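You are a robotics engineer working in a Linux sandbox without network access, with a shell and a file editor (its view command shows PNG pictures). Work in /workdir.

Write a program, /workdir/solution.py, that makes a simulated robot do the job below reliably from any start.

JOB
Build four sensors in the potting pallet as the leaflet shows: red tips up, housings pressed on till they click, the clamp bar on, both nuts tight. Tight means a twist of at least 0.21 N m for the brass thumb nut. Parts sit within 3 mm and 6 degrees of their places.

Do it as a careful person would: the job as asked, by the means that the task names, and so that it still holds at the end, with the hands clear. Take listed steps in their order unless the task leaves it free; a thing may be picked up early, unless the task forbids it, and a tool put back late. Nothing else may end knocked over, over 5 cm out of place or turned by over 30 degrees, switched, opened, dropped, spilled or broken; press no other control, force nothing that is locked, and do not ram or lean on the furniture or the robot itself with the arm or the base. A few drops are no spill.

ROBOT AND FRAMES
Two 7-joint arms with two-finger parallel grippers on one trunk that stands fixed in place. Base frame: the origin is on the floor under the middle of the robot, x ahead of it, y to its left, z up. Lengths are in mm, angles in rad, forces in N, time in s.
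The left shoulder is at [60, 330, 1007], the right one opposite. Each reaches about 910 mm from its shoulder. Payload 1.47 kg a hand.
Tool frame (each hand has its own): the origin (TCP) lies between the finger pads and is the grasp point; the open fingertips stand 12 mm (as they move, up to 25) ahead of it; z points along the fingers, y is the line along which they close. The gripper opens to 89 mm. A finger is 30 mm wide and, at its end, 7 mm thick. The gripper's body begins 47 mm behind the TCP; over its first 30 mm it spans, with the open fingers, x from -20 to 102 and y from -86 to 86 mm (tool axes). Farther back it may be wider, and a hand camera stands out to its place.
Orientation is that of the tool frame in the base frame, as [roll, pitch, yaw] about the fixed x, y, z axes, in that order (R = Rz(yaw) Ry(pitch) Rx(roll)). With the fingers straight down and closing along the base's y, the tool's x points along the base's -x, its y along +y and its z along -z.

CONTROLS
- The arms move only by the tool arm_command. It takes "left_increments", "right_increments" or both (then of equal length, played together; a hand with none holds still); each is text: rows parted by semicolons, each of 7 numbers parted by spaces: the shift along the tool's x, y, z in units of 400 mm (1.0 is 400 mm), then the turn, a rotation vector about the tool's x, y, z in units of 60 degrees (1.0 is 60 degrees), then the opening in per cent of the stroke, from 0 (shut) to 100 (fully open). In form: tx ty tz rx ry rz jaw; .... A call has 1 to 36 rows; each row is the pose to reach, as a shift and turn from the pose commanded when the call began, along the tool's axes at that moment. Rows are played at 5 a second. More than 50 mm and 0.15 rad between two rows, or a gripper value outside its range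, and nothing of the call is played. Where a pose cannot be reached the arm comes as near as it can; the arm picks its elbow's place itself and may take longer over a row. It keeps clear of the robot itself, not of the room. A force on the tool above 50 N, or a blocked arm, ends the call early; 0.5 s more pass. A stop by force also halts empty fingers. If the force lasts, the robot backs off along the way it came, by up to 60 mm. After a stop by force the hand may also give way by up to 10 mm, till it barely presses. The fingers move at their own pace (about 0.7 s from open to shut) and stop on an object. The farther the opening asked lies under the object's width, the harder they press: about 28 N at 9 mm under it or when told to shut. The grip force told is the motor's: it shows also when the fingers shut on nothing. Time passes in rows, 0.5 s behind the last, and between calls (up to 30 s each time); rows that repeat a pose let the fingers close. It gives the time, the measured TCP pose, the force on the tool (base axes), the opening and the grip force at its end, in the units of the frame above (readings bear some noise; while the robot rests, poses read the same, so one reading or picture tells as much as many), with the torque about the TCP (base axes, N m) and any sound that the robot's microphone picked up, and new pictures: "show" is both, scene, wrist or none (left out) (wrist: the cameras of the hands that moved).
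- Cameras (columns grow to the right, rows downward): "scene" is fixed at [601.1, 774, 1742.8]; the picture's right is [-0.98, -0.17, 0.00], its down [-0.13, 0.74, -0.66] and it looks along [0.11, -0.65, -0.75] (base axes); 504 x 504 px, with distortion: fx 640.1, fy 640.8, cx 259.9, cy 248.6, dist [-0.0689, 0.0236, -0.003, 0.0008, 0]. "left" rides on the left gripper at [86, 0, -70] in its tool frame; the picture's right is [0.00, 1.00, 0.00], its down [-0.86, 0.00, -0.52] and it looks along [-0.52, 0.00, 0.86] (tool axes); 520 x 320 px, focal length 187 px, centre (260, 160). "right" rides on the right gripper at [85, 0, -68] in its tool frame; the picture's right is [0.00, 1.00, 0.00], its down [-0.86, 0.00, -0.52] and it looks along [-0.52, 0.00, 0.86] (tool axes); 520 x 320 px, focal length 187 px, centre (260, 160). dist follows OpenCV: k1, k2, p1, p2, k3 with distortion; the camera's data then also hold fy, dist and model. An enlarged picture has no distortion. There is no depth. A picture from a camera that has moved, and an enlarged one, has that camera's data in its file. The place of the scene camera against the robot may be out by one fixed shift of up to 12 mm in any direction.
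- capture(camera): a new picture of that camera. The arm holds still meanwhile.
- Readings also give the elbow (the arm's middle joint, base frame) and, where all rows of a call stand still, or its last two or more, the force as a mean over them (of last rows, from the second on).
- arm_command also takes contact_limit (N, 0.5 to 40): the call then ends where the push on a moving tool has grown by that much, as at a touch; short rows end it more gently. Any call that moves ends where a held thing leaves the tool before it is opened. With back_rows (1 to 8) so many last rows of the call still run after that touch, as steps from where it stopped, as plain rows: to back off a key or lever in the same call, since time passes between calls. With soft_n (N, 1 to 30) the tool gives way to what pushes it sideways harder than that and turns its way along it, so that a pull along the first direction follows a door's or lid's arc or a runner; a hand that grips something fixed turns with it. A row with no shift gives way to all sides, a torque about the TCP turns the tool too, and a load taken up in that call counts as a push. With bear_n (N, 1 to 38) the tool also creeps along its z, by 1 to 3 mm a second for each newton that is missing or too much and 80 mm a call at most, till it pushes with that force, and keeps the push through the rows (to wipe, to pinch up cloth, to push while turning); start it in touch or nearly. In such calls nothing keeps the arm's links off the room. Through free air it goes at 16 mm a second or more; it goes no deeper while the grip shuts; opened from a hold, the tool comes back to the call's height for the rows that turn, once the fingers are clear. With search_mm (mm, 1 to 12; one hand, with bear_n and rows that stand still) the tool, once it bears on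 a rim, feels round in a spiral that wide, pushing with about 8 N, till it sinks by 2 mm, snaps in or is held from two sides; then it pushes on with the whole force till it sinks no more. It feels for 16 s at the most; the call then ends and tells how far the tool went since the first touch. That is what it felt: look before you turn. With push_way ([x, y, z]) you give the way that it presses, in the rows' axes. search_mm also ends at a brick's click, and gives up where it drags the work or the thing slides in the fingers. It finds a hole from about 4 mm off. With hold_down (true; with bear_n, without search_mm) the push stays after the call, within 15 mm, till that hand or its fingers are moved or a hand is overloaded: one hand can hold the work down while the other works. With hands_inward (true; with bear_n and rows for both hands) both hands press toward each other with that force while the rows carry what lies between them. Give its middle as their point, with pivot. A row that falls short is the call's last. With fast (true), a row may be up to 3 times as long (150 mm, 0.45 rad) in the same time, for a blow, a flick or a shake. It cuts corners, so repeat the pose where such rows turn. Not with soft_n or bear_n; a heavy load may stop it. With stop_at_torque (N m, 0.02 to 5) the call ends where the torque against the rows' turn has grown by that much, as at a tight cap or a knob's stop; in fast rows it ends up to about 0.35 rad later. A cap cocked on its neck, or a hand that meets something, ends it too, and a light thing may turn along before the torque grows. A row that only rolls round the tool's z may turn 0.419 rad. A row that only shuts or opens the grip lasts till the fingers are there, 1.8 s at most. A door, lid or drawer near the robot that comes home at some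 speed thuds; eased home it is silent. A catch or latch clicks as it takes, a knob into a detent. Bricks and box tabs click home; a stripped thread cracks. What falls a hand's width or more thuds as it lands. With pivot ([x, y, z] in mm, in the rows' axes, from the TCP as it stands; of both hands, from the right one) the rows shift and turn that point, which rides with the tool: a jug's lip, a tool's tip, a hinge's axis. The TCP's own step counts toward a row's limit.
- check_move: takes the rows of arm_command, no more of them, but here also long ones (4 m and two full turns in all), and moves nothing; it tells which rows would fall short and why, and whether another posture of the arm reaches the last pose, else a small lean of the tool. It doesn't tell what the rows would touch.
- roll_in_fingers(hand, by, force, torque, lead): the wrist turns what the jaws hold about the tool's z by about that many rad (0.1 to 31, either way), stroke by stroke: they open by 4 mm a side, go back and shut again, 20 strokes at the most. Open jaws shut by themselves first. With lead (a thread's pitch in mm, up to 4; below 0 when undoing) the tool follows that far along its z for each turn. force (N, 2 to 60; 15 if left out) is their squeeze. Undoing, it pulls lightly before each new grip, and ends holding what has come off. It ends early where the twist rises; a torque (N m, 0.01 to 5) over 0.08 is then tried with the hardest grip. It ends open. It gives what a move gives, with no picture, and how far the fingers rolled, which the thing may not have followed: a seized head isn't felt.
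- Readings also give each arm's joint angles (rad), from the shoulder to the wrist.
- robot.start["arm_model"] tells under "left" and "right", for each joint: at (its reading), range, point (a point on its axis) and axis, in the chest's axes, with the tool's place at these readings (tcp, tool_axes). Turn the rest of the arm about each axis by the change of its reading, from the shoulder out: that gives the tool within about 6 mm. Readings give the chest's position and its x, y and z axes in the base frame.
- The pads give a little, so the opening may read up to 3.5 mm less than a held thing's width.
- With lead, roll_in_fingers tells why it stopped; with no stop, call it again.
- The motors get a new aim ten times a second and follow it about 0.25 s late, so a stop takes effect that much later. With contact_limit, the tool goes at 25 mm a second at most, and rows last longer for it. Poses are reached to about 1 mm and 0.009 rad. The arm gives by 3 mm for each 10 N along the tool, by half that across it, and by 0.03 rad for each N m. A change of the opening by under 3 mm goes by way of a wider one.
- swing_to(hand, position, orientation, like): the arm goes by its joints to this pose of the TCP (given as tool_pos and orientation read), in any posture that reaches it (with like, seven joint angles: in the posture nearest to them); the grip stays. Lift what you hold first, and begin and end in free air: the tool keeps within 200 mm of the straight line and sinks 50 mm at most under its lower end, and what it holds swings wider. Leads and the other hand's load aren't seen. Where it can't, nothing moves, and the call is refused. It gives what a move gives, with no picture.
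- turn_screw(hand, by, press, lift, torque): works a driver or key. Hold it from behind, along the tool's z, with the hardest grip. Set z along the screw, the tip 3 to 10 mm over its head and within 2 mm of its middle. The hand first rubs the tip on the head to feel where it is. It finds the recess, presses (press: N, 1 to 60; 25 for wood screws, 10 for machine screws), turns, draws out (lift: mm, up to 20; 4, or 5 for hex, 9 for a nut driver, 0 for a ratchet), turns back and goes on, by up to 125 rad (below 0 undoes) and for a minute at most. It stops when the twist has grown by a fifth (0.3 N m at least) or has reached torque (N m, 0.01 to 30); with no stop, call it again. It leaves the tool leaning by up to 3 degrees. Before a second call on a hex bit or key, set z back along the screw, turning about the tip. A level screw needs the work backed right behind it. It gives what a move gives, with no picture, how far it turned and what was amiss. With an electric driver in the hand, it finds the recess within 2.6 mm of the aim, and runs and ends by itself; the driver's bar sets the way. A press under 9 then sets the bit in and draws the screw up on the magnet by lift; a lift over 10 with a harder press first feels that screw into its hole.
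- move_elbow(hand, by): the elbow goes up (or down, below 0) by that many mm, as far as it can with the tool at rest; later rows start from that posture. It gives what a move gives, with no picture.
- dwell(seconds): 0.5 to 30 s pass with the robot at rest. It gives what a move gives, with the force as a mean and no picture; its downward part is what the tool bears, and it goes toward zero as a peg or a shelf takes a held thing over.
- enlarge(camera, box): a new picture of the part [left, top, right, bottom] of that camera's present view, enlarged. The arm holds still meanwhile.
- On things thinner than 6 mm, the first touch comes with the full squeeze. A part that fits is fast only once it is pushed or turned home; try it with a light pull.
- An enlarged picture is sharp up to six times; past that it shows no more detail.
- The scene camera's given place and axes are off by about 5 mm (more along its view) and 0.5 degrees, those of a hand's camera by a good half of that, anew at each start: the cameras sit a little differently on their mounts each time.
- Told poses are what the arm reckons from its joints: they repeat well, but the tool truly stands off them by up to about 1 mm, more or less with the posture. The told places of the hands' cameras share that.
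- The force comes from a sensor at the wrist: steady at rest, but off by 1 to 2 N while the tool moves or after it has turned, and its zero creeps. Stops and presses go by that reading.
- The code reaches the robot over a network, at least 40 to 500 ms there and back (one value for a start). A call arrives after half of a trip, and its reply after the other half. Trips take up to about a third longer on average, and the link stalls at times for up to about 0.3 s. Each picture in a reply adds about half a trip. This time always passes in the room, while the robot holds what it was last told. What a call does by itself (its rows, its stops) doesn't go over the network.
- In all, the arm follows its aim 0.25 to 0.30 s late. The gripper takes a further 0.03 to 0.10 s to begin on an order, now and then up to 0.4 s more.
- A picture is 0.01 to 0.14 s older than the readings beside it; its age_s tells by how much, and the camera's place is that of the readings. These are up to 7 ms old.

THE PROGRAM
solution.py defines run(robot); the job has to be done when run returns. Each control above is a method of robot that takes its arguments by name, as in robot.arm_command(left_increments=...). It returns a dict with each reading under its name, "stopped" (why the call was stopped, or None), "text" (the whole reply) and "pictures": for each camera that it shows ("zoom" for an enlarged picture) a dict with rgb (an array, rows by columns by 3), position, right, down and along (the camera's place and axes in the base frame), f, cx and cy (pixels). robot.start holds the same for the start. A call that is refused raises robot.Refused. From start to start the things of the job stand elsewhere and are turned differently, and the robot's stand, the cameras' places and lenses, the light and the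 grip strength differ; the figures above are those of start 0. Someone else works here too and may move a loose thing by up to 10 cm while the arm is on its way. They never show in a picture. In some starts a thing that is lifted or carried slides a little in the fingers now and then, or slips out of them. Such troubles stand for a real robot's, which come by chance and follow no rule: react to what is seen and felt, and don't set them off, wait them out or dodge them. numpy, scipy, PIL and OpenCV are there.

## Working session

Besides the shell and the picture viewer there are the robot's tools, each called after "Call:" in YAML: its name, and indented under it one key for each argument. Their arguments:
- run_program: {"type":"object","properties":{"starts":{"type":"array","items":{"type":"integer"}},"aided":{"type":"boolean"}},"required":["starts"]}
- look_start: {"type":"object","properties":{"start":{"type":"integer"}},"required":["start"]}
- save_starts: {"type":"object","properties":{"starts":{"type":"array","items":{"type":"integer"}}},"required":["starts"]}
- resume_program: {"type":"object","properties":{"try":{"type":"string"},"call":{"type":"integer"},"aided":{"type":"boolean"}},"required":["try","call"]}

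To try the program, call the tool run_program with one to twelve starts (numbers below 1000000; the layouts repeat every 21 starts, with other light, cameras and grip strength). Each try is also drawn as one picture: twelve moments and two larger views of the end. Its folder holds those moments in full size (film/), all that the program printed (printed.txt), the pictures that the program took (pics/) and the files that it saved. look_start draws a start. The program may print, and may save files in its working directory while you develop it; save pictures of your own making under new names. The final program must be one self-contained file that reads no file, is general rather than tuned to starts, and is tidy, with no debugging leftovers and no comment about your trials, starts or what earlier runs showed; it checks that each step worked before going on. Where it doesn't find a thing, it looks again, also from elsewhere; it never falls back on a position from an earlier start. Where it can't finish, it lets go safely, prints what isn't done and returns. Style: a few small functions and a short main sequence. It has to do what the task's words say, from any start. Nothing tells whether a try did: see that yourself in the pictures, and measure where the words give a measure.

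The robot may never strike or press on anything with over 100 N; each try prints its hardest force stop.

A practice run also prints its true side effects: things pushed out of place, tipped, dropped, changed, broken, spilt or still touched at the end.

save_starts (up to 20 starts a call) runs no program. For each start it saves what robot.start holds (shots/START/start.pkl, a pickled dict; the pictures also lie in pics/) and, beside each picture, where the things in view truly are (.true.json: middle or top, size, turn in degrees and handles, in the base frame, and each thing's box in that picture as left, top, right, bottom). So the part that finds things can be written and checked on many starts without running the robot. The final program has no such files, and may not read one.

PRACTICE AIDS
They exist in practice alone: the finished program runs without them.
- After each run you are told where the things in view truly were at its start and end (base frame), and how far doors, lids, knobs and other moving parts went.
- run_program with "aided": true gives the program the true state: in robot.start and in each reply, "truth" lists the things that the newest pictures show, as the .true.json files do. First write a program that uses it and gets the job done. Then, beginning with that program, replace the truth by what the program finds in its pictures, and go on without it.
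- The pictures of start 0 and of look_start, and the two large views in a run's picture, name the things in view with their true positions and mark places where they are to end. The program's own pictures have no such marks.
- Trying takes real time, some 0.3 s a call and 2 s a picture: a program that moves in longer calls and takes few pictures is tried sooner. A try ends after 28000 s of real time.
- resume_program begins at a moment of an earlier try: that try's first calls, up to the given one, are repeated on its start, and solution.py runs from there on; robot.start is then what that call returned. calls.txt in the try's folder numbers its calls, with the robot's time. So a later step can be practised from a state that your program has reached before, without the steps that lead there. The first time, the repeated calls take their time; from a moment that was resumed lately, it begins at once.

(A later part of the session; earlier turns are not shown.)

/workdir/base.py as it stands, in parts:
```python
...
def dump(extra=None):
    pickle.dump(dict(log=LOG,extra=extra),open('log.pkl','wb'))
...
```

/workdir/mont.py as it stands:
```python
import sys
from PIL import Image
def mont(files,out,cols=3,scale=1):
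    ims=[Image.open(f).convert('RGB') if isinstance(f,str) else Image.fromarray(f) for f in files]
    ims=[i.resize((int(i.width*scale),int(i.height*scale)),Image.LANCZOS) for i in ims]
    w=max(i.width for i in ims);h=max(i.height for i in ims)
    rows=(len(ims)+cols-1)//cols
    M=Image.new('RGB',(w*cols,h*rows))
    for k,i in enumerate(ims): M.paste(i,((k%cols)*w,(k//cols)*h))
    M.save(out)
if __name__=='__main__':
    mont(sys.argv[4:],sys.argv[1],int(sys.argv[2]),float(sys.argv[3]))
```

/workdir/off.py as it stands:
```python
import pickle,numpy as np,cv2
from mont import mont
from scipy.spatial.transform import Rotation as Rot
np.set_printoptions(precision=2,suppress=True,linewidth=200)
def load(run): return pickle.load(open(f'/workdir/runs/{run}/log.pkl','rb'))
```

```bash
cd /workdir
cat > main.py <<'E'
"""Loads the potting pallet: feet, cores, coils, housings, clamp bar, thumb nuts.

Lengths are in mm in the base frame. The work lies beyond the reach of an upright hand, so the
hands lean 45 degrees outward. The lower corner of the fingers (the "tip") then grips a part, and
the hand's camera looks straight down on it.
"""
from collections import namedtuple

import cv2
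import numpy as np
from scipy.optimize import least_squares
from scipy.spatial.transform import Rotation

UP = np.array([0.0, 0.0, 1.0])
rad = np.radians

# The hand, in tool axes.
TIP = np.array([-14.8, 0.0, 24.8])
CAMERA_AT = np.array([86.0, 0.0, -70.0])
CAMERA_AXES = Rotation.from_euler("xyz", [-31.13, 0, 90], degrees=True).as_matrix()
POSTURE = [0.2, 0.6, 0.0, 1.7, 0.0, 0.2, 0.0]
LEAN = rad(45)

# The bench and the pallet; places on the pallet count along it, to the left.
BENCH = 740.0
DECK = BENCH + 20
CLEAR = BENCH + 135
NESTS = (66.0, 22.0, -22.0, -66.0)
STUDS = (108.0, -108.0)
MARKS = [(along, across) for along in NESTS for across in (28.0, -28.0)]
MARK_SIZE = np.array([24.0, 9.0])

# rings: circles on the top face; face: radius at which that face shows its colour;
# depth: how far the tip reaches below the top; tray: height that the part stands on;
# seat: height of its foot when built in; entry: height of its foot where it begins to go in.
Part = namedtuple("Part", "name width height rings face depth tray seat entry")
FOOT = Part("foot", 26, 20, (5.2, 6.2, 9.4, 10.2), 8.0, 13.5, BENCH + 22, DECK - 5, DECK)
CORE = Part("core", 10, 40, (4.9,), 2.5, 19.0, BENCH + 5, DECK + 2, DECK + 15)
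COIL = Part("coil", 19, 22, (5.3, 9.4), 7.7, 17.0, BENCH + 8, DECK + 15, DECK + 42)
HOUSING = Part("housing", 26, 51, (6.5, 7.8), 10.0, 30.0, BENCH + 8, DECK + 9, DECK + 42)
NUT = Part("nut", 28, 12, (3.6, 14.0), 9.0, 10.0, BENCH, DECK + 56, DECK + 69)


class Trouble(Exception):
    """A step could not be done."""


def note(*words):
    pass


def heading(angle):
    return np.array([np.cos(angle), np.sin(angle), 0.0])


def level(point, height):
    return np.array([point[0], point[1], height])


def leaning(azimuth, lean=LEAN):
    """Tool axes for fingers that lean toward the azimuth and close level, the camera on top."""
    z = heading(azimuth) * np.sin(lean) - UP * np.cos(lean)
    y = heading(azimuth - np.pi / 2)
    return np.column_stack([np.cross(y, z), y, z])


class Frame(namedtuple("Frame", "middle azimuth")):
    """A level, oblong thing; the azimuth points across it, away from the robot."""

    def at(self, along, across=0.0):
        return self.middle + along * heading(self.azimuth + np.pi / 2) + across * heading(self.azimuth)


# ---------------------------------------------------------------- seeing

class View:
    """A picture from a hand's camera, placed by the tool's pose and the camera's mount."""

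    def __init__(self, picture, tcp, axes, mount):
        self.picture, self.tcp, self.axes = picture, tcp, axes
        self.centre = np.array([picture["cx"], picture["cy"]])
        self.eye = tcp + axes @ (CAMERA_AT + mount[:3])
        self.turn = axes @ CAMERA_AXES @ Rotation.from_rotvec(mount[3:] / 100).as_matrix()

    def pixel(self, points):
        rays = (points - self.eye) @ self.turn
        return self.centre + self.picture["f"] * rays[..., :2] / rays[..., 2:]

    def point(self, pixel, height):
        ray = self.turn @ np.append((pixel - self.centre) / self.picture["f"], 1.0)
        return self.eye + ray * (height - self.eye[2]) / ray[2]

    def plan(self, frame, half, step):
        """The level patch round a frame as seen from above, and the place of each of its cells."""
        along, across = (np.arange(-round(h / step), round(h / step) + 1) * step for h in half)
        places = frame.at(along[None, :, None], across[:, None, None])
        pixels = (self.pixel(places) - 0.5).astype(np.float32)
        image = cv2.remap(self.picture["rgb"].astype(np.float32), pixels, None, cv2.INTER_LINEAR,
                          borderValue=(np.nan,) * 3)
        return image, places


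def tint(image, colour):
    """How strongly each pixel shows a colour: about 0 for grey, 0.3 and more for the colour."""
    red, green, blue = np.moveaxis(np.nan_to_num(image), -1, 0)
    strength = {"yellow": np.minimum(red - blue, 1.5 * (green - blue)), "blue": blue - red,
                "red": red - np.maximum(green, blue)}[colour]
    return strength / (red + green + blue + 20)


def ring_kernel(radii, step, width):
    reach = int((max(radii) + 2 * width) / step) + 1
    y, x = np.mgrid[-reach:reach + 1, -reach:reach + 1] * step
    rings = [np.exp(-0.5 * ((np.hypot(x, y) - radius) / width) ** 2) for radius in radii]
    return sum(ring / ring.sum() for ring in rings) / len(rings), np.arctan2(y, x)


def roundness(image, radii, step):
    """For each cell, how much of the circles with these radii round it is edge (0 to 1)."""
    smooth = cv2.GaussianBlur(np.log(image + 20), (0, 0), 1.0)
    gy, gx = (np.nan_to_num(g) for g in np.gradient(smooth, axis=(0, 1)))
    cosine, sine = (gx * gx - gy * gy).mean(-1), (2 * gx * gy).mean(-1)
    slope = np.hypot(cosine, sine) ** 0.5 + 1e-6
    weight = 1 / (slope * (slope + 0.04))
    ring, angle = ring_kernel(radii, step, max(step, 0.2))
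    return (cv2.filter2D(cosine * weight, -1, ring * np.cos(2 * angle))
            + cv2.filter2D(sine * weight, -1, ring * np.sin(2 * angle)))


def likeness(view, part, colour, centre, half, step):
    """For each place round a centre, how well the top of this part shows there."""
    margin = round((max(*part.rings, part.face) + 2) / step)
    image, places = view.plan(Frame(centre, 0.0), (half + margin * step,) * 2, step)
    face = ring_kernel([part.face], step, 0.5)[0]
    if colour == "grey":
        coloured = np.max([tint(image, c) for c in ("yellow", "blue", "red")], axis=0) > 0.16
        share = 1 - cv2.filter2D(coloured.astype(np.float32), -1, face)
    else:
        share = cv2.filter2D((tint(image, colour) > 0.16).astype(np.float32), -1, face)
    inner = np.s_[margin:-margin, margin:-margin]
    return (roundness(image, part.rings, step) * np.clip(4 * share - 2.4, 0, 1))[inner], places[inner]


def peak(scores, places):
    """The best score and its place, finer than a cell."""
    row, column = np.unravel_index(np.argmax(scores), scores.shape)
    near = np.s_[max(row - 2, 0):row + 3, max(column - 2, 0):column + 3]
    weight = np.clip(scores[near] - 0.85 * scores[row, column], 0, None) + 1e-9
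    return scores[row, column], np.tensordot(weight, places[near], 2) / weight.sum()


def find_top(view, part, colour, guess, half, heights):
    """The score and the place of a part's top near a guess, at the best of these heights."""
    _, rough = peak(*likeness(view, part, colour, guess, half, 0.4))
    pixel = view.pixel(rough)
    found = [peak(*likeness(view, part, colour, view.point(pixel, z), 1.5, 0.15)) for z in heights]
    return max(found, key=lambda item: item[0])


def find_pallet(view):
    """The pallet's rough frame from its eight coloured marks, or None."""
    best, frame = 0.08, None
    for azimuth in rad(np.arange(-45, 46, 2.5)):
        image, places = view.plan(Frame(np.array([720.0, 0.0, DECK]), azimuth), (280, 220), 2.0)
        marked = cv2.blur(np.maximum(tint(image, "yellow"), tint(image, "blue")), (11, 3))
        marked -= np.maximum(np.roll(marked, 5, 0), np.roll(marked, -5, 0))
        votes = np.sort([np.roll(marked, (-int(b / 2), -int(a / 2)), (0, 1)) for a, b in MARKS], axis=0)
        score, place = peak(votes[1:5].mean(0), places)
        if score > best:
            best, frame = score, Frame(place, azimuth)
    return frame


def find_marks(view, pallet, slack):
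    """The marks that show whole: {(along, across): (place, colour)}."""
    marks, step = {}, 0.25
    for mark in MARKS:
        image, places = view.plan(Frame(pallet.at(*mark), pallet.azimuth), (21, 13), step)
        image = cv2.GaussianBlur(image, (0, 0), 1.0)
        middle = tuple(n // 2 for n in image.shape[:2])
        colour = max(("yellow", "blue"), key=lambda c: tint(image, c)[middle])
        strength = tint(image, colour)
        if strength[middle] < 0.12:
            continue
        patch = strength > (strength[middle] + np.median(strength)) / 2
        labels = cv2.connectedComponents(patch.astype(np.uint8))[1]
        cells = np.argwhere(labels == labels[middle])
        size = np.sqrt(12 * np.linalg.eigvalsh(np.cov(cells.T * step) + 1e-9))[::-1]
        if np.abs(size - MARK_SIZE).max() < slack and len(cells) * step ** 2 > 0.96 * size.prod():
            marks[mark] = places[tuple(cells.T)].mean(0), colour
    return marks


def fit_frame(frame, seen):
    """The frame that puts the spots {(along, across): place} best, and the worst miss."""
    def shifted(x):
        return Frame(frame.middle + [x[0], x[1], 0], frame.azimuth + x[2] / 100)

    fit = least_squares(lambda x: np.ravel([(shifted(x).at(*spot) - seen[spot])[:2] for spot in seen]),
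                        np.zeros(3), loss="soft_l1", f_scale=0.2)
    return shifted(fit.x), np.abs(fit.fun).max()


# ---------------------------------------------------------------- moving

class Hand:
    """One arm. Poses are the place of the finger tip and the tool's axes."""

    def __init__(self, robot, name):
        self.robot, self.name = robot, name
        self.side = 1 if name == "left" else -1
        self.shoulder = np.array([60.0, 330.0 * self.side, 1007.0])
        self.lens = {key: robot.start["pictures"][name][key] for key in ("f", "cx", "cy")}
        self.mount = np.zeros(6)
        self.read(robot.start)
        self.aim, self.aim_axes, self.jaw = self.tip, self.axes, 89.0

    def read(self, reply):
        self.reply = reply
        self.tcp = np.array(reply[self.name + "_tool_pos"], float)
        self.axes = Rotation.from_euler("xyz", reply[self.name + "_orientation"]).as_matrix()
        self.tip = self.tcp + self.axes @ TIP
        self.force = np.array(reply[self.name + "_ft_force"], float)
        self.opening = reply[self.name + "_opening"]

    def bearing(self, point):
        return np.arctan2(point[1] - self.shoulder[1], point[0] - self.shoulder[0])

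    def rows(self, poses):
        lines = []
        for tip, axes in poses:
            shift = self.aim_axes.T @ (tip - axes @ TIP - self.aim) + TIP
            turn = Rotation.from_matrix(self.aim_axes.T @ axes).as_rotvec()
            numbers = [*shift / 400, *turn / rad(60), min(self.jaw / 0.89, 100)]
            lines.append(" ".join(f"{n:.6f}" for n in numbers))
        return "; ".join(lines)

    def line(self, tip, axes=None, step=30.0, count=None):
        """Poses from the present aim to a new one."""
        turn = Rotation.from_matrix(self.aim_axes.T @ (self.aim_axes if axes is None else axes)).as_rotvec()
        count = count or int(max(np.linalg.norm(tip - self.aim) / step, np.linalg.norm(turn) / 0.1)) + 1
        return [(self.aim + (tip - self.aim) * k / count,
                 self.aim_axes @ Rotation.from_rotvec(turn * k / count).as_matrix()) for k in range(1, count + 1)]

    def follow(self, poses, reply):
        """Takes up a reply; after a stop, the aim lies as far along the poses as the hand got."""
        self.read(reply)
        if not reply["stopped"]:
            self.aim, self.aim_axes = poses[-1]
            return
        way = poses[-1][0] - self.aim
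        self.aim = self.aim + way * ((self.tip - self.aim) @ way) / max(way @ way, 1e-6)
        self.aim_axes = min([axes for _, axes in poses], key=lambda axes: np.abs(axes - self.axes).sum())

    def play(self, poses, **options):
        """Plays poses; tells whether they ran to their end."""
        for first in range(0, len(poses), 36):
            batch = poses[first:first + 36]
            self.follow(batch, self.robot.arm_command(**{self.name + "_increments": self.rows(batch)}, **options))
            if self.reply["stopped"]:
                return False
        return True

    def move(self, tip, axes=None, step=30.0, **options):
        poses = self.line(tip, axes, step)
        return self.play(poses + poses[-1:], **options)

    def swing(self, tip, axes):
        """Goes through free air by the joints, which also restores the arm's usual posture."""
        self.read(self.robot.swing_to(hand=self.name, position=(tip - axes @ TIP).tolist(), like=POSTURE,
                                      orientation=Rotation.from_matrix(axes).as_euler("xyz").tolist()))
        self.aim, self.aim_axes = tip, axes

    def set_jaw(self, width):
        self.jaw = width
        self.play([(self.aim, self.aim_axes)] * 3)

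    def rise(self, height=CLEAR):
        if self.aim[2] < height - 1:
            self.move(level(self.aim, height), step=15)

    def park(self):
        self.rise()
        self.swing(np.array([560.0, 330.0 * self.side, 970.0]), leaning(0.0, rad(30)))

    def look(self, point, zoom):
        """An enlarged picture round a point."""
        size = np.array([520, 320])
        pixel = View(self.lens, self.tcp, self.axes, self.mount).pixel(point)
        half = size / zoom / 2
        pixel = np.clip(pixel, half, size - half)
        box = [int(round(n)) for n in (*(pixel - half), *(pixel + half))]
        picture = self.robot.enlarge(camera=self.name, box=box)["pictures"]["zoom"]
        return View(picture, self.tcp, self.axes, self.mount)

    def look_from(self, point, azimuth, lean, distance, zoom):
        """Swings so that the camera faces a point from a distance, and looks."""
        axes = leaning(azimuth, lean)
        self.swing(point - axes @ (CAMERA_AXES[:, 2] * distance + CAMERA_AT - TIP), axes)
        self.set_jaw(self.jaw)
        return self.look(point, zoom)


# ---------------------------------------------------------------- the pallet

def search_pallet(hand):
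    for x, y, azimuth in ((700, 20, 20), (730, 70, 0), (660, -50, 35)):
        spot = np.array([x, y * hand.side, DECK])
        pallet = find_pallet(hand.look_from(spot, -rad(azimuth) * hand.side, rad(30), 330, 1.7))
        if pallet:
            return pallet
    raise Trouble("the pallet was not found")


def calibrate(hand):
    """Finds how the camera sits on the hand from views of the pallet's marks; gives the pallet."""
    hand.set_jaw(89)
    for _ in range(3):
        pallet, sightings = search_pallet(hand), []
        for azimuth, lean, distance in ((25, 30, 250), (-15, 45, 240), (60, 45, 240), (25, 60, 260), (20, 25, 320)):
            view = hand.look_from(pallet.middle, -rad(azimuth) * hand.side, rad(lean), distance, distance / 115)
            marks = find_marks(view, pallet, 2.0)
            if len(marks) >= 4:
                sightings.append((view, {mark: view.pixel(place) for mark, (place, _) in marks.items()}))

        def shifted(x):
            return Frame(pallet.middle + x[6:9], pallet.azimuth + x[9] / 100)

        def misses(x):
            frame, out = shifted(x), [0.5 * x[8:9], 0.02 * x[:3], 0.3 * x[3:6]]
            for seen, pixels in sightings:
                view = View(seen.picture, seen.tcp, seen.axes, x[:6])
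                out += [(view.point(pixels[mark], frame.middle[2]) - frame.at(*mark))[:2] for mark in pixels]
            return np.concatenate(out)

        fit = least_squares(misses, np.zeros(10), loss="soft_l1", f_scale=0.3)
        note("calibrated", hand.name, [len(s[1]) for s in sightings], fit.x, fit.fun.std())
        if len(sightings) >= 4 and fit.fun.std() < 0.4:
            hand.mount = fit.x[:6]
            return Frame(level(shifted(fit.x).middle, DECK), shifted(fit.x).azimuth)
    raise Trouble(f"the {hand.name} camera could not be calibrated")


class Station:
    """The two hands and what is known of the pallet."""

    def __init__(self, robot):
        self.robot = robot
        self.left, self.right = Hand(robot, "left"), Hand(robot, "right")
        self.pallet, self.colours = None, {}

    def track_pallet(self, hand, along, axes):
        """Looks at the pallet from before a place on it, whatever the hand holds."""
        for back, height in ((75, CLEAR), (90, CLEAR + 30), (60, CLEAR + 60), (110, CLEAR + 90)):
            hand.move(level(self.pallet.at(along / 2, -back), height), axes)
            view = hand.look(self.pallet.middle, 2.4 if height == CLEAR else 1.8)
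            marks = find_marks(view, self.pallet, 0.9)
            if len(marks) < 4:
                self.pallet = find_pallet(view) or self.pallet
                marks = find_marks(view, self.pallet, 0.9)
            if len(marks) >= 3 and np.ptp([mark[0] for mark in marks]) > 80:
                pallet, miss = fit_frame(self.pallet, {mark: place for mark, (place, _) in marks.items()})
                note("pallet", len(marks), pallet.middle, np.degrees(pallet.azimuth), miss)
                if miss < 1.0:
                    self.pallet = pallet
                    self.colours.update({mark[0]: colour for mark, (_, colour) in marks.items()})
                    return view
        raise Trouble("the pallet's marks could not be seen")

    def axes_at(self, hand, along):
        """How a hand stands at a nest: at the ends it turns its knuckles away from the stud."""
        return leaning(self.pallet.azimuth + rad(12) * (np.sign(along) if abs(along) > 44 else -hand.side))


# ---------------------------------------------------------------- round parts

def survey(hand, centre):
    """Two views of the bench round a place, from its left and its right."""
    hand.rise()
    hand.set_jaw(89)
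    views = []
    for shift in (-45, 45):
        eye = centre + [10, shift, 330]
        axes = leaning(hand.bearing(centre), rad(25))
        hand.swing(eye - axes @ (CAMERA_AT - TIP), axes)
        hand.set_jaw(89)
        views.append(hand.look(centre + [15, 0, 0], 1.9))
    return views


def candidates(views, part, colour, centre, heights):
    """Tops of this part that all views agree on, the best first."""
    found = []
    for height in heights:
        maps = [likeness(view, part, colour, level(centre, height), 190, 0.6) for view in views]
        scores = np.min([cv2.dilate(score, np.ones((3, 3))) for score, _ in maps], axis=0)
        for _ in range(6):
            score, place = peak(scores, maps[0][1])
            found.append((score, place))
            scores[np.linalg.norm(maps[0][1] - place, axis=-1) < 9] = 0
    return sorted(found, key=lambda item: -item[0])


def in_hand(hand, part, colour):
    """Where the top of the held part is, from the tip."""
    top = hand.tip + UP * part.depth
    score, place = find_top(hand.look(top, 5), part, colour, top, 9, top[2] + np.arange(-9, 4.1, 1.0))
    note("in hand", part.name, score, place - top, hand.opening)
    return place - hand.tip


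def pick(hand, part, colour, guess, azimuth):
    hand.rise()
    hand.set_jaw(part.width + 22)
    hand.swing(level(guess, CLEAR), leaning(azimuth))
    hand.move(level(guess, CLEAR - 40))
    score, top = find_top(hand.look(guess, 5), part, colour, guess, 14, [guess[2]])
    note("pick", part.name, colour, score, top, top - guess)
    hand.jaw = part.width + 10
    hand.move(top + UP * 8)
    free = hand.move(top - UP * part.depth, step=4, contact_limit=6)
    hand.set_jaw(0)
    note("gripped", free, hand.opening, hand.tip - top, hand.force)
    hand.move(hand.aim + UP * 24, step=6)
    hand.rise()


def press(hand, newtons):
    zero = hand.force
    for goal in np.arange(8, newtons + 1, 4):
        lack = UP * goal - (hand.force - zero)
        hand.move(hand.aim - lack * [0.35, 0.35, 0.6], step=2)
        note("press", goal, hand.force - zero, hand.tip)
        if "click" in hand.reply["text"]:
            break
    hand.move(hand.tip, step=5)


def insert(station, hand, part, colour, along):
    station.track_pallet(hand, along, station.axes_at(hand, along))
    nest = station.pallet.at(along)
    below = part.height - part.depth
    hand.move(level(nest, CLEAR))
    hand.move(level(nest, part.entry + below + 8), step=15)
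    offset = in_hand(hand, part, colour)
    hand.move(level(nest - offset, part.entry + below + 4))
    free = hand.move(level(hand.aim, part.seat + below - 10), step=1.5, contact_limit=8)
    note("inserted", free, hand.tip + offset - level(nest, part.seat + part.height), hand.force)
    if part is HOUSING:
        press(hand, 36)
        note("pressed", hand.tip + offset - level(nest, part.seat + part.height))
    hand.set_jaw(part.width + 9)
    hand.move(hand.aim + UP * part.depth, step=6)
    hand.rise()


def load(station, hand, parts):
    centre = np.array([680.0, 285.0 * hand.side, DECK])
    views = survey(hand, centre)
    for part in parts:
        used = []
        for along in NESTS[::-hand.side]:
            colour = {FOOT: "grey", CORE: "red"}.get(part) or station.colours[along]
            found = candidates(views, part, colour, centre, [part.tray + part.height])
            note("candidates", part.name, colour, [(round(float(s), 2), p[:2].round().tolist()) for s, p in found])
            guess = next(p for _, p in found if all(np.linalg.norm(p - u) > 10 for u in used))
            used.append(guess)
            pick(hand, part, colour, guess, hand.bearing(guess))
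            insert(station, hand, part, colour, along)
    hand.park()


def run(robot):
    station = Station(robot)
    station.left.park()
    station.right.park()
    for hand, parts in ((station.right, ()), (station.left, ())):
        station.pallet = calibrate(hand)
        hand.park()
    load(station, station.left, (FOOT, CORE))
    load(station, station.right, (COIL, HOUSING))
E
cat > dev.py <<'E'


# ---- development overlay
import pickle as _pk, sys as _sys, traceback as _tb, re as _re
np.set_printoptions(precision=2, suppress=True, linewidth=250, legacy="1.25")
_LOG, _VIEWS, _ST = [], [], {"clock": 0, "calls": 0}
def note(*words):
    _LOG.append(f"[{_ST['calls']} t{_ST['clock']:.0f} v{len(_VIEWS)-1}] " + " ".join(f"{w:.2f}" if isinstance(w, (float, np.floating)) else str(w) for w in words))
_look = Hand.look
def _logged_look(self, point, zoom):
    v = _look(self, point, zoom)
    p = {k: v.picture[k] for k in ("f", "cx", "cy")}
    p["png"] = cv2.imencode(".png", v.picture["rgb"], [cv2.IMWRITE_PNG_COMPRESSION, 1])[1].tobytes()
    _VIEWS.append(dict(pic=p, tcp=v.tcp, axes=v.axes, mount=self.mount.copy(), hand=self.name, point=np.array(point), by=_sys._getframe(1).f_code.co_name, opening=self.opening))
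    return v
Hand.look = _logged_look
class _Spy:
    def __init__(self, robot): self._r = robot; self.start = robot.start; self.Refused = robot.Refused
    def __getattr__(self, name):
        f = getattr(self._r, name)
        def g(**kw):
            r = f(**kw); _ST["calls"] += 1; _ST["clock"] = r.get("clock", _ST["clock"])
            if name != "enlarge":
                for l in r["text"].split("\n"):
                    if not _re.match(r"(clock|chest|(left|right)(_| joints allow))", l) and "changed by as much" not in l and l.strip(): note("  >>", name, l[:330])
            return r
        return g
_run = run
def run(robot):
    try:
        (globals().get("trial") or _run)(_Spy(robot))
    except Exception:
        _LOG.append(_tb.format_exc()); print(_LOG[-1][-400:])
    open("log.txt", "w").write("\n".join(_LOG) + "\n")
    _pk.dump(_VIEWS, open("views.pkl", "wb"))
E
cat > dev.sh <<'E'
#!/bin/bash
cd /workdir; cat main.py dev.py $1 > solution.py; python3 -m py_compile solution.py
E
chmod +x dev.sh; ./dev.sh
cat > ov.py <<'E'
import pickle,numpy as np,cv2,glob,sys
from mont import mont
import main
from main import *
np.set_printoptions(precision=2,suppress=True,linewidth=200,legacy='1.25')
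def views(run):
    out=[]
    for e in pickle.load(open(f'/workdir/runs/{run}/views.pkl','rb')):
        p=dict(e['pic']);p['rgb']=cv2.imdecode(np.frombuffer(p['png'],np.uint8),1)
        v=View(p,e['tcp'],e['axes'],e['mount']);v.e=e;v.tip=e['tcp']+e['axes']@TIP;out.append(v)
    return out
if __name__=='__main__':
    V=views(sys.argv[1]);mont([V[int(i)].picture['rgb'] for i in sys.argv[4:]],'/tmp/m.png',int(sys.argv[2]),float(sys.argv[3]))
E
python3 - <<'E'
from ov import *
from off import load
import time
for run in('004_start0','004_start1','004_start4'):
    D=load(run)
    for e in D['log']:
        if e['tag']=='full':
            v=View(e['pic'],e['pos'],e['rot'],np.zeros(6));t=time.time();p=find_pallet(v);t=time.time()-t
        if e['tag']=='marks':
            v=View(e['pic'],e['pos'],e['rot'],np.zeros(6))
            print(run,e['hand'],p and (p.middle,round(np.degrees(p.azimuth),1),len(find_marks(v,p,2.0))),round(t,2),end=' | ')
    print()
E
```

```text
004_start0 left (array([733.3 ,  -1.98, 760.  ]), -10.0, 8) 0.49 | 004_start0 left (array([734.78,  -1.31, 760.  ]), -10.0, 8) 0.48 | 004_start0 left (array([731.58,  -1.36, 760.  ]), -10.0, 8) 0.48 | 004_start0 left (array([733.28,  -2.61, 760.  ]), -10.0, 8) 0.47 | 004_start0 left (array([732.82,  -2.31, 760.  ]), -10.0, 8) 0.45 | 004_start0 left (array([731.94,  -1.39, 760.  ]), -10.0, 8) 0.48 | 004_start0 right (array([734.44,   1.28, 760.  ]), -10.0, 5) 0.47 | 004_start0 right (array([735.29,  -0.58, 760.  ]), -10.0, 8) 0.48 | 004_start0 right (array([732.54,   2.02, 760.  ]), -10.0, 6) 0.48 | 004_start0 right (array([734.41,   1.08, 760.  ]), -10.0, 8) 0.48 | 004_start0 right (array([734.53,   1.79, 760.  ]), -10.0, 6) 0.45 | 004_start0 right (array([732.95,   1.38, 760.  ]), -10.0, 3) 0.48 | 
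004_start1 left (array([753.44,  15.05, 760.  ]), 2.5, 8) 0.49 | 004_start1 left (array([755.17,  15.59, 760.  ]), 2.5, 8) 0.5 | 004_start1 left (array([751.51,  14.36, 760.  ]), 2.5, 8) 0.5 | 004_start1 left (array([753.52,  14.57, 760.  ]), 2.5, 8) 0.48 | 004_start1 left (array([753.77,  14.32, 760.  ]), 2.5, 8) 0.47 | 004_start1 left (array([752.19,  14.67, 760.  ]), 2.5, 7) 0.49 | 004_start1 right (array([751.35,  15.65, 760.  ]), 2.5, 8) 0.48 | 004_start1 right (array([750.51,  17.03, 760.  ]), 2.5, 8) 0.49 | 004_start1 right (array([753.22,  15.52, 760.  ]), 2.5, 7) 0.49 | 004_start1 right (array([751.14,  16.1 , 760.  ]), 2.5, 8) 0.48 | 004_start1 right (array([751.35,  15.63, 760.  ]), 2.5, 8) 0.47 | 004_start1 right (array([752.27,  15.17, 760.  ]), 2.5, 7) 0.48 | 
004_start4 left (array([757.5,   7.4, 760. ]), 5.0, 8) 0.45 | 004_start4 left (array([756.49,   9.28, 760.  ]), 5.0, 8) 0.46 | 004_start4 left (array([757.14,   4.49, 760.  ]), 5.0, 8) 0.47 | 004_start4 left (array([757.86,   6.43, 760.  ]), 5.0, 8) 0.44 | 004_start4 left (array([757.57,   6.57, 760.  ]), 5.0, 8) 0.33 | 004_start4 left (array([757.33,   4.7 , 760.  ]), 5.0, 7) 0.35 | 004_start4 right (array([752.46,   3.84, 760.  ]), 5.0, 8) 0.37 | 004_start4 right (array([751.62,   5.72, 760.  ]), 5.0, 8) 0.35 | 004_start4 right (array([754.5,   3.5, 760. ]), 5.0, 7) 0.41 | 004_start4 right (array([752.64,   4.03, 760.  ]), 5.0, 8) 0.37 | 004_start4 right (array([752.8 ,   4.06, 760.  ]), 5.0, 8) 0.34 | 004_start4 right (array([753.93,   3.49, 760.  ]), 5.0, 8) 0.36 | 
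```

```bash
cd /workdir; sed -i 's/marks = find_marks(view, pallet, 2.0)/marks = find_marks(view, find_pallet(view) or pallet, 2.0)/' main.py; ./dev.sh
```

```text
(no output)
```

Call:
run_program:
  starts: [1]

```text
start 1: the program ran to its end; ended at 155 s after 104 calls; force stops 0; side effects: pot foot1 is still touched; picture: runs/008_start1/film.png
truly, at the start (base frame, mm): potting pallet middle [753.0, 17.0, 784.0], turned -88.0 degrees; sensor foot middle [782.0, 325.0, 772.0], turned -126.0 degrees; red-tipped core middle [735.0, 359.0, 765.0], turned -126.0 degrees; yellow coil middle [630.0, -221.0, 759.0], turned -121.0 degrees; sensor foot middle [756.0, 290.0, 772.0], turned -126.0 degrees; red-tipped core middle [709.0, 324.0, 765.0], turned -126.0 degrees; blue coil middle [652.0, -183.0, 759.0], turned -121.0 degrees; sensor foot middle [731.0, 254.0, 772.0], turned -126.0 degrees; red-tipped core middle [684.0, 288.0, 765.0], turned -126.0 degrees; blue coil middle [584.0, -296.0, 759.0], turned -121.0 degrees; sensor foot middle [705.0, 218.0, 772.0], turned -126.0 degrees; red-tipped core middle [658.0, 252.0, 765.0], turned -126.0 degrees; yellow coil middle [607.0, -258.0, 759.0], turned -121.0 degrees; clamp bar middle [872.0, -49.0, 756.0], turned -93.0 degrees; yellow sensor housing middle [634.0, -326.0, 773.0], turned -121.0 degrees; blue sensor housing middle [657.0, -288.0, 773.0], turned -121.0 degrees
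truly, at the end (base frame, mm): potting pallet middle [753.0, 17.0, 784.0], turned -88.0 degrees; sensor foot middle [756.0, -49.0, 764.0], turned -135.0 degrees; red-tipped core middle [735.0, 359.0, 765.0], turned -126.0 degrees; yellow coil middle [630.0, -221.0, 759.0], turned -121.0 degrees; sensor foot middle [643.0, 23.0, 968.0], turned -132.0 degrees; red-tipped core middle [709.0, 324.0, 765.0], turned -126.0 degrees; blue coil middle [652.0, -183.0, 759.0], turned -121.0 degrees; sensor foot middle [731.0, 254.0, 772.0], turned -126.0 degrees; red-tipped core middle [684.0, 288.0, 765.0], turned -126.0 degrees; blue coil middle [584.0, -296.0, 759.0], turned -121.0 degrees; sensor foot middle [754.0, -5.0, 764.0], turned -124.0 degrees; red-tipped core middle [658.0, 252.0, 765.0], turned -126.0 degrees; yellow coil middle [607.0, -258.0, 759.0], turned -121.0 degrees; clamp bar middle [872.0, -49.0, 756.0], turned -93.0 degrees; yellow sensor housing middle [634.0, -326.0, 773.0], turned -121.0 degrees; blue sensor housing middle [657.0, -288.0, 773.0], turned -121.0 degrees
our, along)
    ~~~~~~^^^^^^^^^^^^^^^^^^^^^^^^^^^^^^^^^^^^
  File "solution.py", line 440, in insert
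    station.track_pallet(hand, along, station.axes_at(hand, along))
    ~~~~~~~~~~~~~~~~~~~~^^^^^^^^^^^^^^^^^^^^^^^^^^^^^^^^^^^^^^^^^^^
  File "solution.py", line 368, in track_pallet
    raise Trouble("the pallet's marks could not be seen")
<run_path>.Trouble: the pallet's marks could not be seen
```

```bash
cd /workdir; R=$(ls -dt runs/*/ | head -1); echo $R; grep -v candidates $R/log.txt | cut -c1-170 | head -150; grep candidates $R/log.txt | awk 'NR%4==1' | cut -c1-250
```

```text
runs/008_start1/
[21 t32 v5] calibrated right [8, 8, 8, 8, 8] [ 1.83 -0.46  0.03  0.14 -0.25 -0.43  1.44  1.77  0.19  0.21] 0.10
[41 t60 v11] calibrated left [8, 8, 8, 8, 8] [-1.22 -1.26 -2.42  0.15 -0.25 -0.01 -0.96  2.37  0.01 -0.16] 0.08
[53 t77 v14] pick foot grey 0.30 [782.03 325.24 782.  ] [0.42 0.75 0.  ]
[56 t82 v14] gripped True 25.70 [ -0.1    0.35 -13.41] [-0.2 -0.2  0.2]
[60 t89 v15] pallet 6 [752.52  16.66 760.  ] 2.34 0.08
[63 t93 v16] in hand foot 0.55 [-0.19 -0.02  1.  ] 25.70
[65 t98 v16] inserted False [0.17 0.39 0.37] [0.1 0.1 0.7]
[72 t108 v17] pick foot grey 0.44 [704.7  218.18 782.  ] [-0.04  0.44  0.  ]
[75 t113 v17] gripped True 26.10 [ -0.38   0.16 -13.94] [ 0.5 -0.4  0.1]
[79 t119 v18] pallet 4 [752.82  17.34 760.  ] 2.52 0.07
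[82 t123 v19] in hand foot 0.55 [-0.   -0.07  2.  ] 26.10
[84 t127 v19] inserted False [-0.26 -0.05  3.79] [-0.3 -0.4 -1. ]
[91 t137 v20] pick foot grey 0.35 [756.06 289.62 782.  ] [ 0.12  0.57 -0.  ]
[94 t142 v20] gripped True 26.10 [  0.19   0.59 -13.6 ] [ 0.1  0.  -0.1]
Traceback (most recent call last):
  File "solution.py", line 512, in run
    (globals().get("trial") or _run)(_Spy(robot))
    ~~~~~~~~~~~~~~~~~~~~~~~~~~~~~~~~^^^^^^^^^^^^^
  File "solution.py", line 480, in run
    load(station, station.left, (FOOT, CORE))
    ~~~~^^^^^^^^^^^^^^^^^^^^^^^^^^^^^^^^^^^^^
  File "solution.py", line 469, in load
    insert(station, hand, part, colour, along)
    ~~~~~~^^^^^^^^^^^^^^^^^^^^^^^^^^^^^^^^^^^^
  File "solution.py", line 440, in insert
    station.track_pallet(hand, along, station.axes_at(hand, along))
    ~~~~~~~~~~~~~~~~~~~~^^^^^^^^^^^^^^^^^^^^^^^^^^^^^^^^^^^^^^^^^^^
  File "solution.py", line 368, in track_pallet
    raise Trouble("the pallet's marks could not be seen")
<run_path>.Trouble: the pallet's marks could not be seen

[49 t72 v13] candidates foot grey [(0.46, [782.0, 324.0]), (0.42, [705.0, 218.0]), (0.41, [756.0, 289.0]), (0.41, [684.0, 288.0]), (0.39, [709.0, 323.0]), (0.37, [731.0, 254.0])]
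```

```bash
cd /workdir; python3 ov.py 008_start1 3 1 13 14 15 16 18 19 21 22 24
```

```text
(no output)
```

View /tmp/m.png

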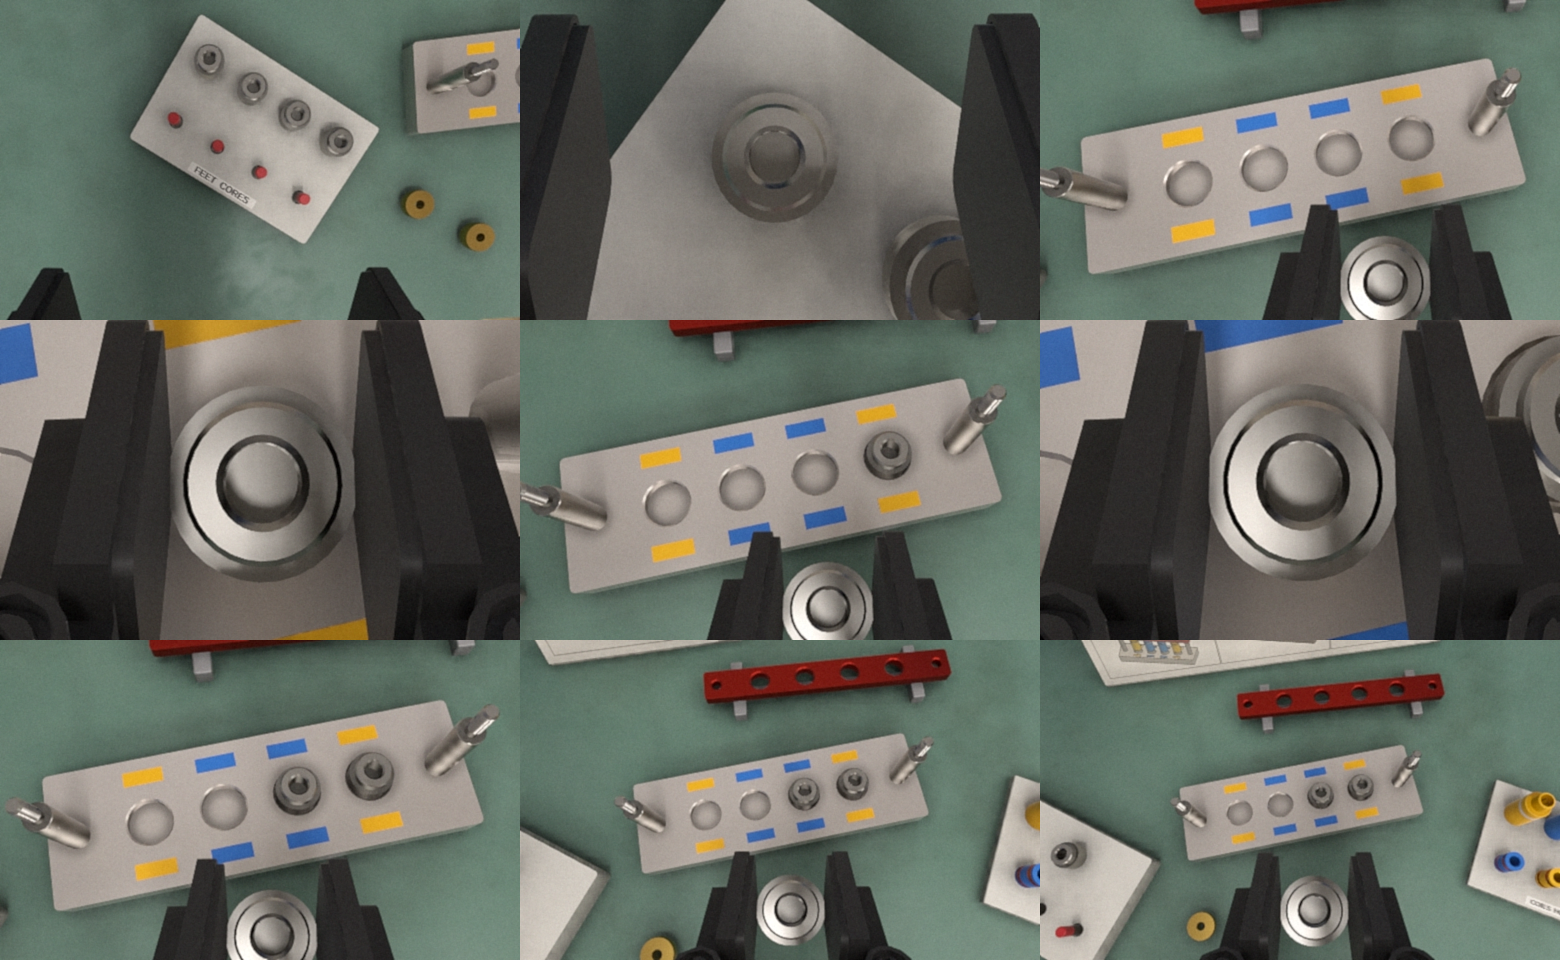

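```bash
cd /workdir; cat >> ov.py <<'E'
def profile(v,c,rmax=15):
    r=np.arange(1,rmax,0.1);a=np.linspace(0,2*np.pi,120,endpoint=False)
    P=c+np.stack([r[:,None]*np.cos(a),r[:,None]*np.sin(a),0*r[:,None]*a],-1)
    im=cv2.remap(v.picture['rgb'].astype(np.float32),(v.pixel(P)-.5).astype(np.float32),None,cv2.INTER_LINEAR)
    g=np.linalg.norm(np.gradient(np.log(im+20),axis=0),axis=-1);g=(g/(g+0.05)).mean(1)
    return [(round(r[i],1),round(float(g[i]),2)) for i in range(2,len(r)-2) if g[i]==g[i-2:i+3].max() and g[i]>0.3]
E
python3 - <<'E'
from ov import *
V=views('008_start1')
for i in(16,19):
    v=V[i];top=v.tip+UP*13.5;s,p=find_top(v,FOOT,'grey',top,5,[top[2]]);print(s,p-top,profile(v,p))
for i,g in((14,[782,325,782]),(17,[705,218,782]),(20,[756,290,782])):
    v=V[i];s,p=find_top(v,FOOT,'grey',np.array(g,float),5,[782]);print(s,p,profile(v,p))
pallet=Frame(np.array([752.7,17,760]),rad(2.4));step=.25
for i in(15,21,24):
  view=V[i];o=[]
  for mark in MARKS:
        image, places = view.plan(Frame(pallet.at(*mark), pallet.azimuth), (21, 13), step)
        image = cv2.GaussianBlur(image, (0, 0), 1.0)
        middle = tuple(n // 2 for n in image.shape[:2])
        colour = max(("yellow", "blue"), key=lambda c: tint(image, c)[middle])
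        for strength in (tint(image, colour),(image[...,0]-image[...,2])*(1 if colour=='yellow' else -1)):
            patch = strength > (strength[middle] + np.median(strength)) / 2
            labels = cv2.connectedComponents(patch.astype(np.uint8))[1]
            cells = np.argwhere(labels == labels[middle])
            size = np.sqrt(12 * np.linalg.eigvalsh(np.cov(cells.T * step) + 1e-9))[::-1]
            o.append('%.1f %.1f %.3f'%(*size,len(cells)*step**2/size.prod()))
  print(o[::2]);print(o[1::2])
E
```

```text
0.54588795 [-0.21 -0.03  0.  ] [(3.2, 0.41), (5.1, 0.8), (6.1, 0.89), (9.7, 0.83), (10.3, 0.76), (11.0, 0.36), (12.3, 0.59)]
0.53722286 [-0.04 -0.1   0.  ] [(3.3, 0.4), (4.0, 0.32), (5.1, 0.81), (6.1, 0.87), (9.7, 0.83), (10.4, 0.76), (11.2, 0.3), (12.4, 0.64)]
0.3014815 [782.03 325.24 782.  ] [(5.1, 0.62), (6.1, 0.64), (9.7, 0.46), (10.4, 0.5), (12.5, 0.52)]
0.4411847 [704.7  218.18 782.  ] [(3.8, 0.3), (5.1, 0.69), (6.1, 0.75), (9.7, 0.68), (10.4, 0.55), (12.6, 0.63)]
0.35143945 [756.06 289.62 782.  ] [(5.1, 0.67), (6.1, 0.67), (9.7, 0.56), (10.4, 0.55), (12.5, 0.6)]
['23.2 8.4 1.009', '23.3 8.4 1.006', '23.2 8.4 1.008', '23.2 8.4 1.008', '23.3 8.3 1.006', '22.8 8.3 1.001', '23.1 8.2 1.008', '23.1 8.2 1.006']
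['23.5 8.5 1.006', '23.5 8.8 1.010', '23.3 8.5 1.006', '23.5 8.6 1.007', '23.3 8.7 1.008', '22.9 8.6 1.009', '23.4 8.5 1.005', '23.6 8.7 1.007']
['23.1 8.3 1.008', '23.2 8.4 1.009', '23.1 8.2 1.006', '22.7 8.2 1.004', '23.2 8.4 1.009', '23.3 8.2 1.006', '23.1 8.3 1.010', '23.3 8.4 1.008']
['23.3 8.7 1.007', '23.3 8.7 1.006', '23.3 8.7 1.009', '22.7 8.6 1.009', '23.3 8.4 1.006', '23.5 8.7 1.007', '23.3 8.6 1.009', '23.5 8.7 1.008']
['22.1 7.6 1.017', '22.2 7.7 1.017', '22.2 7.7 1.017', '22.3 7.6 1.014', '22.0 7.6 1.017', '22.1 7.8 1.017', '21.8 7.6 1.018', '22.2 7.8 1.020']
['22.7 8.2 1.016', '22.6 8.3 1.021', '22.5 8.3 1.019', '22.7 8.1 1.016', '22.6 8.2 1.017', '22.6 8.3 1.019', '22.4 8.2 1.019', '22.7 8.3 1.020']
```

```bash
cd /workdir; python3 - <<'E'
import re
s=open('main.py').read()
a=s.index('def find_marks');b=s.index('def fit_frame')
s=s[:a]+'''def find_marks(view, pallet):
    """The marks that show whole: {(along, across): (place, colour)}."""
    marks, sizes, step = {}, {}, 0.25
    for mark in MARKS:
        image, places = view.plan(Frame(pallet.at(*mark), pallet.azimuth), (21, 13), step)
        image = cv2.GaussianBlur(np.nan_to_num(image), (0, 0), 1.0)
        middle = tuple(n // 2 for n in image.shape[:2])
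        colour = max(("yellow", "blue"), key=lambda c: tint(image, c)[middle])
        if tint(image, colour)[middle] < 0.12:
            continue
        strength = (image[..., 0] - image[..., 2]) * (1 if colour == "yellow" else -1)
        patch = strength > (strength[middle] + np.median(strength)) / 2
        labels = cv2.connectedComponents(patch.astype(np.uint8))[1]
        cells = np.argwhere(labels == labels[middle])
        size = np.sqrt(12 * np.abs(np.linalg.eigvalsh(np.cov(cells.T * step, bias=True))))[::-1]
        if np.abs(size - MARK_SIZE).max() < 3 and len(cells) * step ** 2 > 0.98 * size.prod():
            marks[mark], sizes[mark] = (places[tuple(cells.T)].mean(0), colour), size
    usual = np.median([*sizes.values(), MARK_SIZE - 0.5], axis=0)
    return {mark: marks[mark] for mark in marks if np.abs(sizes[mark] - usual).max() < 0.7}


'''+s[b:]
s=s.replace(', 2.0)\n            if len(marks) >= 4',')\n            if len(marks) >= 4').replace('self.pallet, 0.9)','self.pallet)')
s=s.replace('(5.2, 6.2, 9.4, 10.2), 8.0, 13.5, BENCH + 22, DECK - 5','(5.15, 6.1, 9.7, 10.4), 8.0, 13.0, BENCH + 22, DECK - 6')
s=s.replace('DECK + 2, DECK + 15)','DECK + 1, DECK + 14)').replace('DECK + 15, DECK + 42)','DECK + 14, DECK + 41)').replace('DECK + 9, DECK + 42)','DECK + 8, DECK + 41)')
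s=s.replace('''        share = 1 - cv2.filter2D(coloured.astype(np.float32), -1, face)''','''        share = 1 - cv2.filter2D(coloured.astype(np.float32), -1, face + ring_kernel([2], step, 1)[0])''')
s=s.replace('''    free = hand.move(level(hand.aim, part.seat + below - 10), step=1.5, contact_limit=8)
    note("inserted", free, hand.tip + offset - level(nest, part.seat + part.height), hand.force)
''','''    zero = hand.force
    free = hand.move(level(hand.aim, part.seat + below), step=1.5, contact_limit=8)
    note("lowered", free, hand.tip + offset - level(nest, part.seat + part.height), hand.force - zero)
    hand.move(hand.aim - UP * 5, step=1.5)
    note("inserted", hand.tip + offset - level(nest, part.seat + part.height), hand.tip[2] - part.seat - below, hand.force - zero)
''').replace('''        note("pressed", hand.tip + offset - level(nest, part.seat + part.height))
''','''        note("pressed", hand.tip + offset - level(nest, part.seat + part.height))
    hand.move(level(hand.aim, hand.tip[2]), step=5)
''')
s=s.replace('''            break
    hand.move(hand.tip, step=5)''','''            break
    hand.move(hand.tip, step=5)''')
open('main.py','w').write(s)
E
./dev.sh
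```

```text
(no output)
```

Call:
run_program:
  starts: [1]

```text
start 1: the program ran to its end; ended at 71 s after 49 calls; force stops 0; side effects: none; picture: runs/009_start1/film.png
truly, at the start (base frame, mm): potting pallet middle [753.0, 17.0, 784.0], turned -88.0 degrees; sensor foot middle [782.0, 325.0, 772.0], turned -126.0 degrees; red-tipped core middle [735.0, 359.0, 765.0], turned -126.0 degrees; yellow coil middle [630.0, -221.0, 759.0], turned -121.0 degrees; sensor foot middle [756.0, 290.0, 772.0], turned -126.0 degrees; red-tipped core middle [709.0, 324.0, 765.0], turned -126.0 degrees; blue coil middle [652.0, -183.0, 759.0], turned -121.0 degrees; sensor foot middle [731.0, 254.0, 772.0], turned -126.0 degrees; red-tipped core middle [684.0, 288.0, 765.0], turned -126.0 degrees; blue coil middle [584.0, -296.0, 759.0], turned -121.0 degrees; sensor foot middle [705.0, 218.0, 772.0], turned -126.0 degrees; red-tipped core middle [658.0, 252.0, 765.0], turned -126.0 degrees; yellow coil middle [607.0, -258.0, 759.0], turned -121.0 degrees; clamp bar middle [872.0, -49.0, 756.0], turned -93.0 degrees; yellow sensor housing middle [634.0, -326.0, 773.0], turned -121.0 degrees; blue sensor housing middle [657.0, -288.0, 773.0], turned -121.0 degrees
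truly, at the end (base frame, mm): potting pallet middle [753.0, 17.0, 784.0], turned -88.0 degrees; sensor foot middle [782.0, 325.0, 772.0], turned -126.0 degrees; red-tipped core middle [735.0, 359.0, 765.0], turned -126.0 degrees; yellow coil middle [630.0, -221.0, 759.0], turned -121.0 degrees; sensor foot middle [756.0, 290.0, 772.0], turned -126.0 degrees; red-tipped core middle [709.0, 324.0, 765.0], turned -126.0 degrees; blue coil middle [652.0, -183.0, 759.0], turned -121.0 degrees; sensor foot middle [731.0, 254.0, 772.0], turned -126.0 degrees; red-tipped core middle [684.0, 288.0, 765.0], turned -126.0 degrees; blue coil middle [584.0, -296.0, 759.0], turned -121.0 degrees; sensor foot middle [705.0, 218.0, 772.0], turned -126.0 degrees; red-tipped core middle [658.0, 252.0, 765.0], turned -126.0 degrees; yellow coil middle [607.0, -258.0, 759.0], turned -121.0 degrees; clamp bar middle [872.0, -49.0, 756.0], turned -93.0 degrees; yellow sensor housing middle [634.0, -326.0, 773.0], turned -121.0 degrees; blue sensor housing middle [657.0, -288.0, 773.0], turned -121.0 degrees
s]
            ~~~~~~~~^^^^^^^^^^^^^^^^^^^^^^^^^^^^^^^^^^^^^^^^^^^^^^^^^^^^^
  File "solution.py", line 137, in likeness
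    share = 1 - cv2.filter2D(coloured.astype(np.float32), -1, face + ring_kernel([2], step, 1)[0])
                                                              ~~~~~^~~~~~~~~~~~~~~~~~~~~~~~~~~~~~
ValueError: operands could not be broadcast together with shapes (33,33) (15,15)
```

```bash
cd /workdir; R=$(ls -dt runs/*/ | head -1); echo $R; grep -vE "candidates|gripped True|\] pallet" $R/log.txt | cut -c1-150 | head -120; grep candidates $R/log.txt | awk 'NR%4==1' | cut -c1-250
```

```text
runs/009_start1/
[21 t34 v5] calibrated right [8, 8, 8, 8, 8] [ 2.03 -0.6   0.05 -0.02 -0.08  0.16  1.59  1.55  0.13 -0.5 ] 0.09
[41 t62 v11] calibrated left [8, 8, 8, 8, 8] [-1.73 -1.38 -2.55  0.22 -0.21 -0.05 -1.05  2.87 -0.21 -0.08] 0.14
Traceback (most recent call last):
  File "solution.py", line 517, in run
    (globals().get("trial") or _run)(_Spy(robot))
    ~~~~~~~~~~~~~~~~~~~~~~~~~~~~~~~~^^^^^^^^^^^^^
  File "solution.py", line 485, in run
    load(station, station.left, (FOOT, CORE))
    ~~~~^^^^^^^^^^^^^^^^^^^^^^^^^^^^^^^^^^^^^
  File "solution.py", line 469, in load
    maps = [likeness(view, part, colour, level(centre, height), 190, 0.6) for view in views]
            ~~~~~~~~^^^^^^^^^^^^^^^^^^^^^^^^^^^^^^^^^^^^^^^^^^^^^^^^^^^^^
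  File "solution.py", line 137, in likeness
    share = 1 - cv2.filter2D(coloured.astype(np.float32), -1, face + ring_kernel([2], step, 1)[0])
                                                              ~~~~~^~~~~~~~~~~~~~~~~~~~~~~~~~~~~~
ValueError: operands could not be broadcast together with shapes (33,33) (15,15) 

    found = candidates(views, part, colour, centre, [part.tray + part.height])
```

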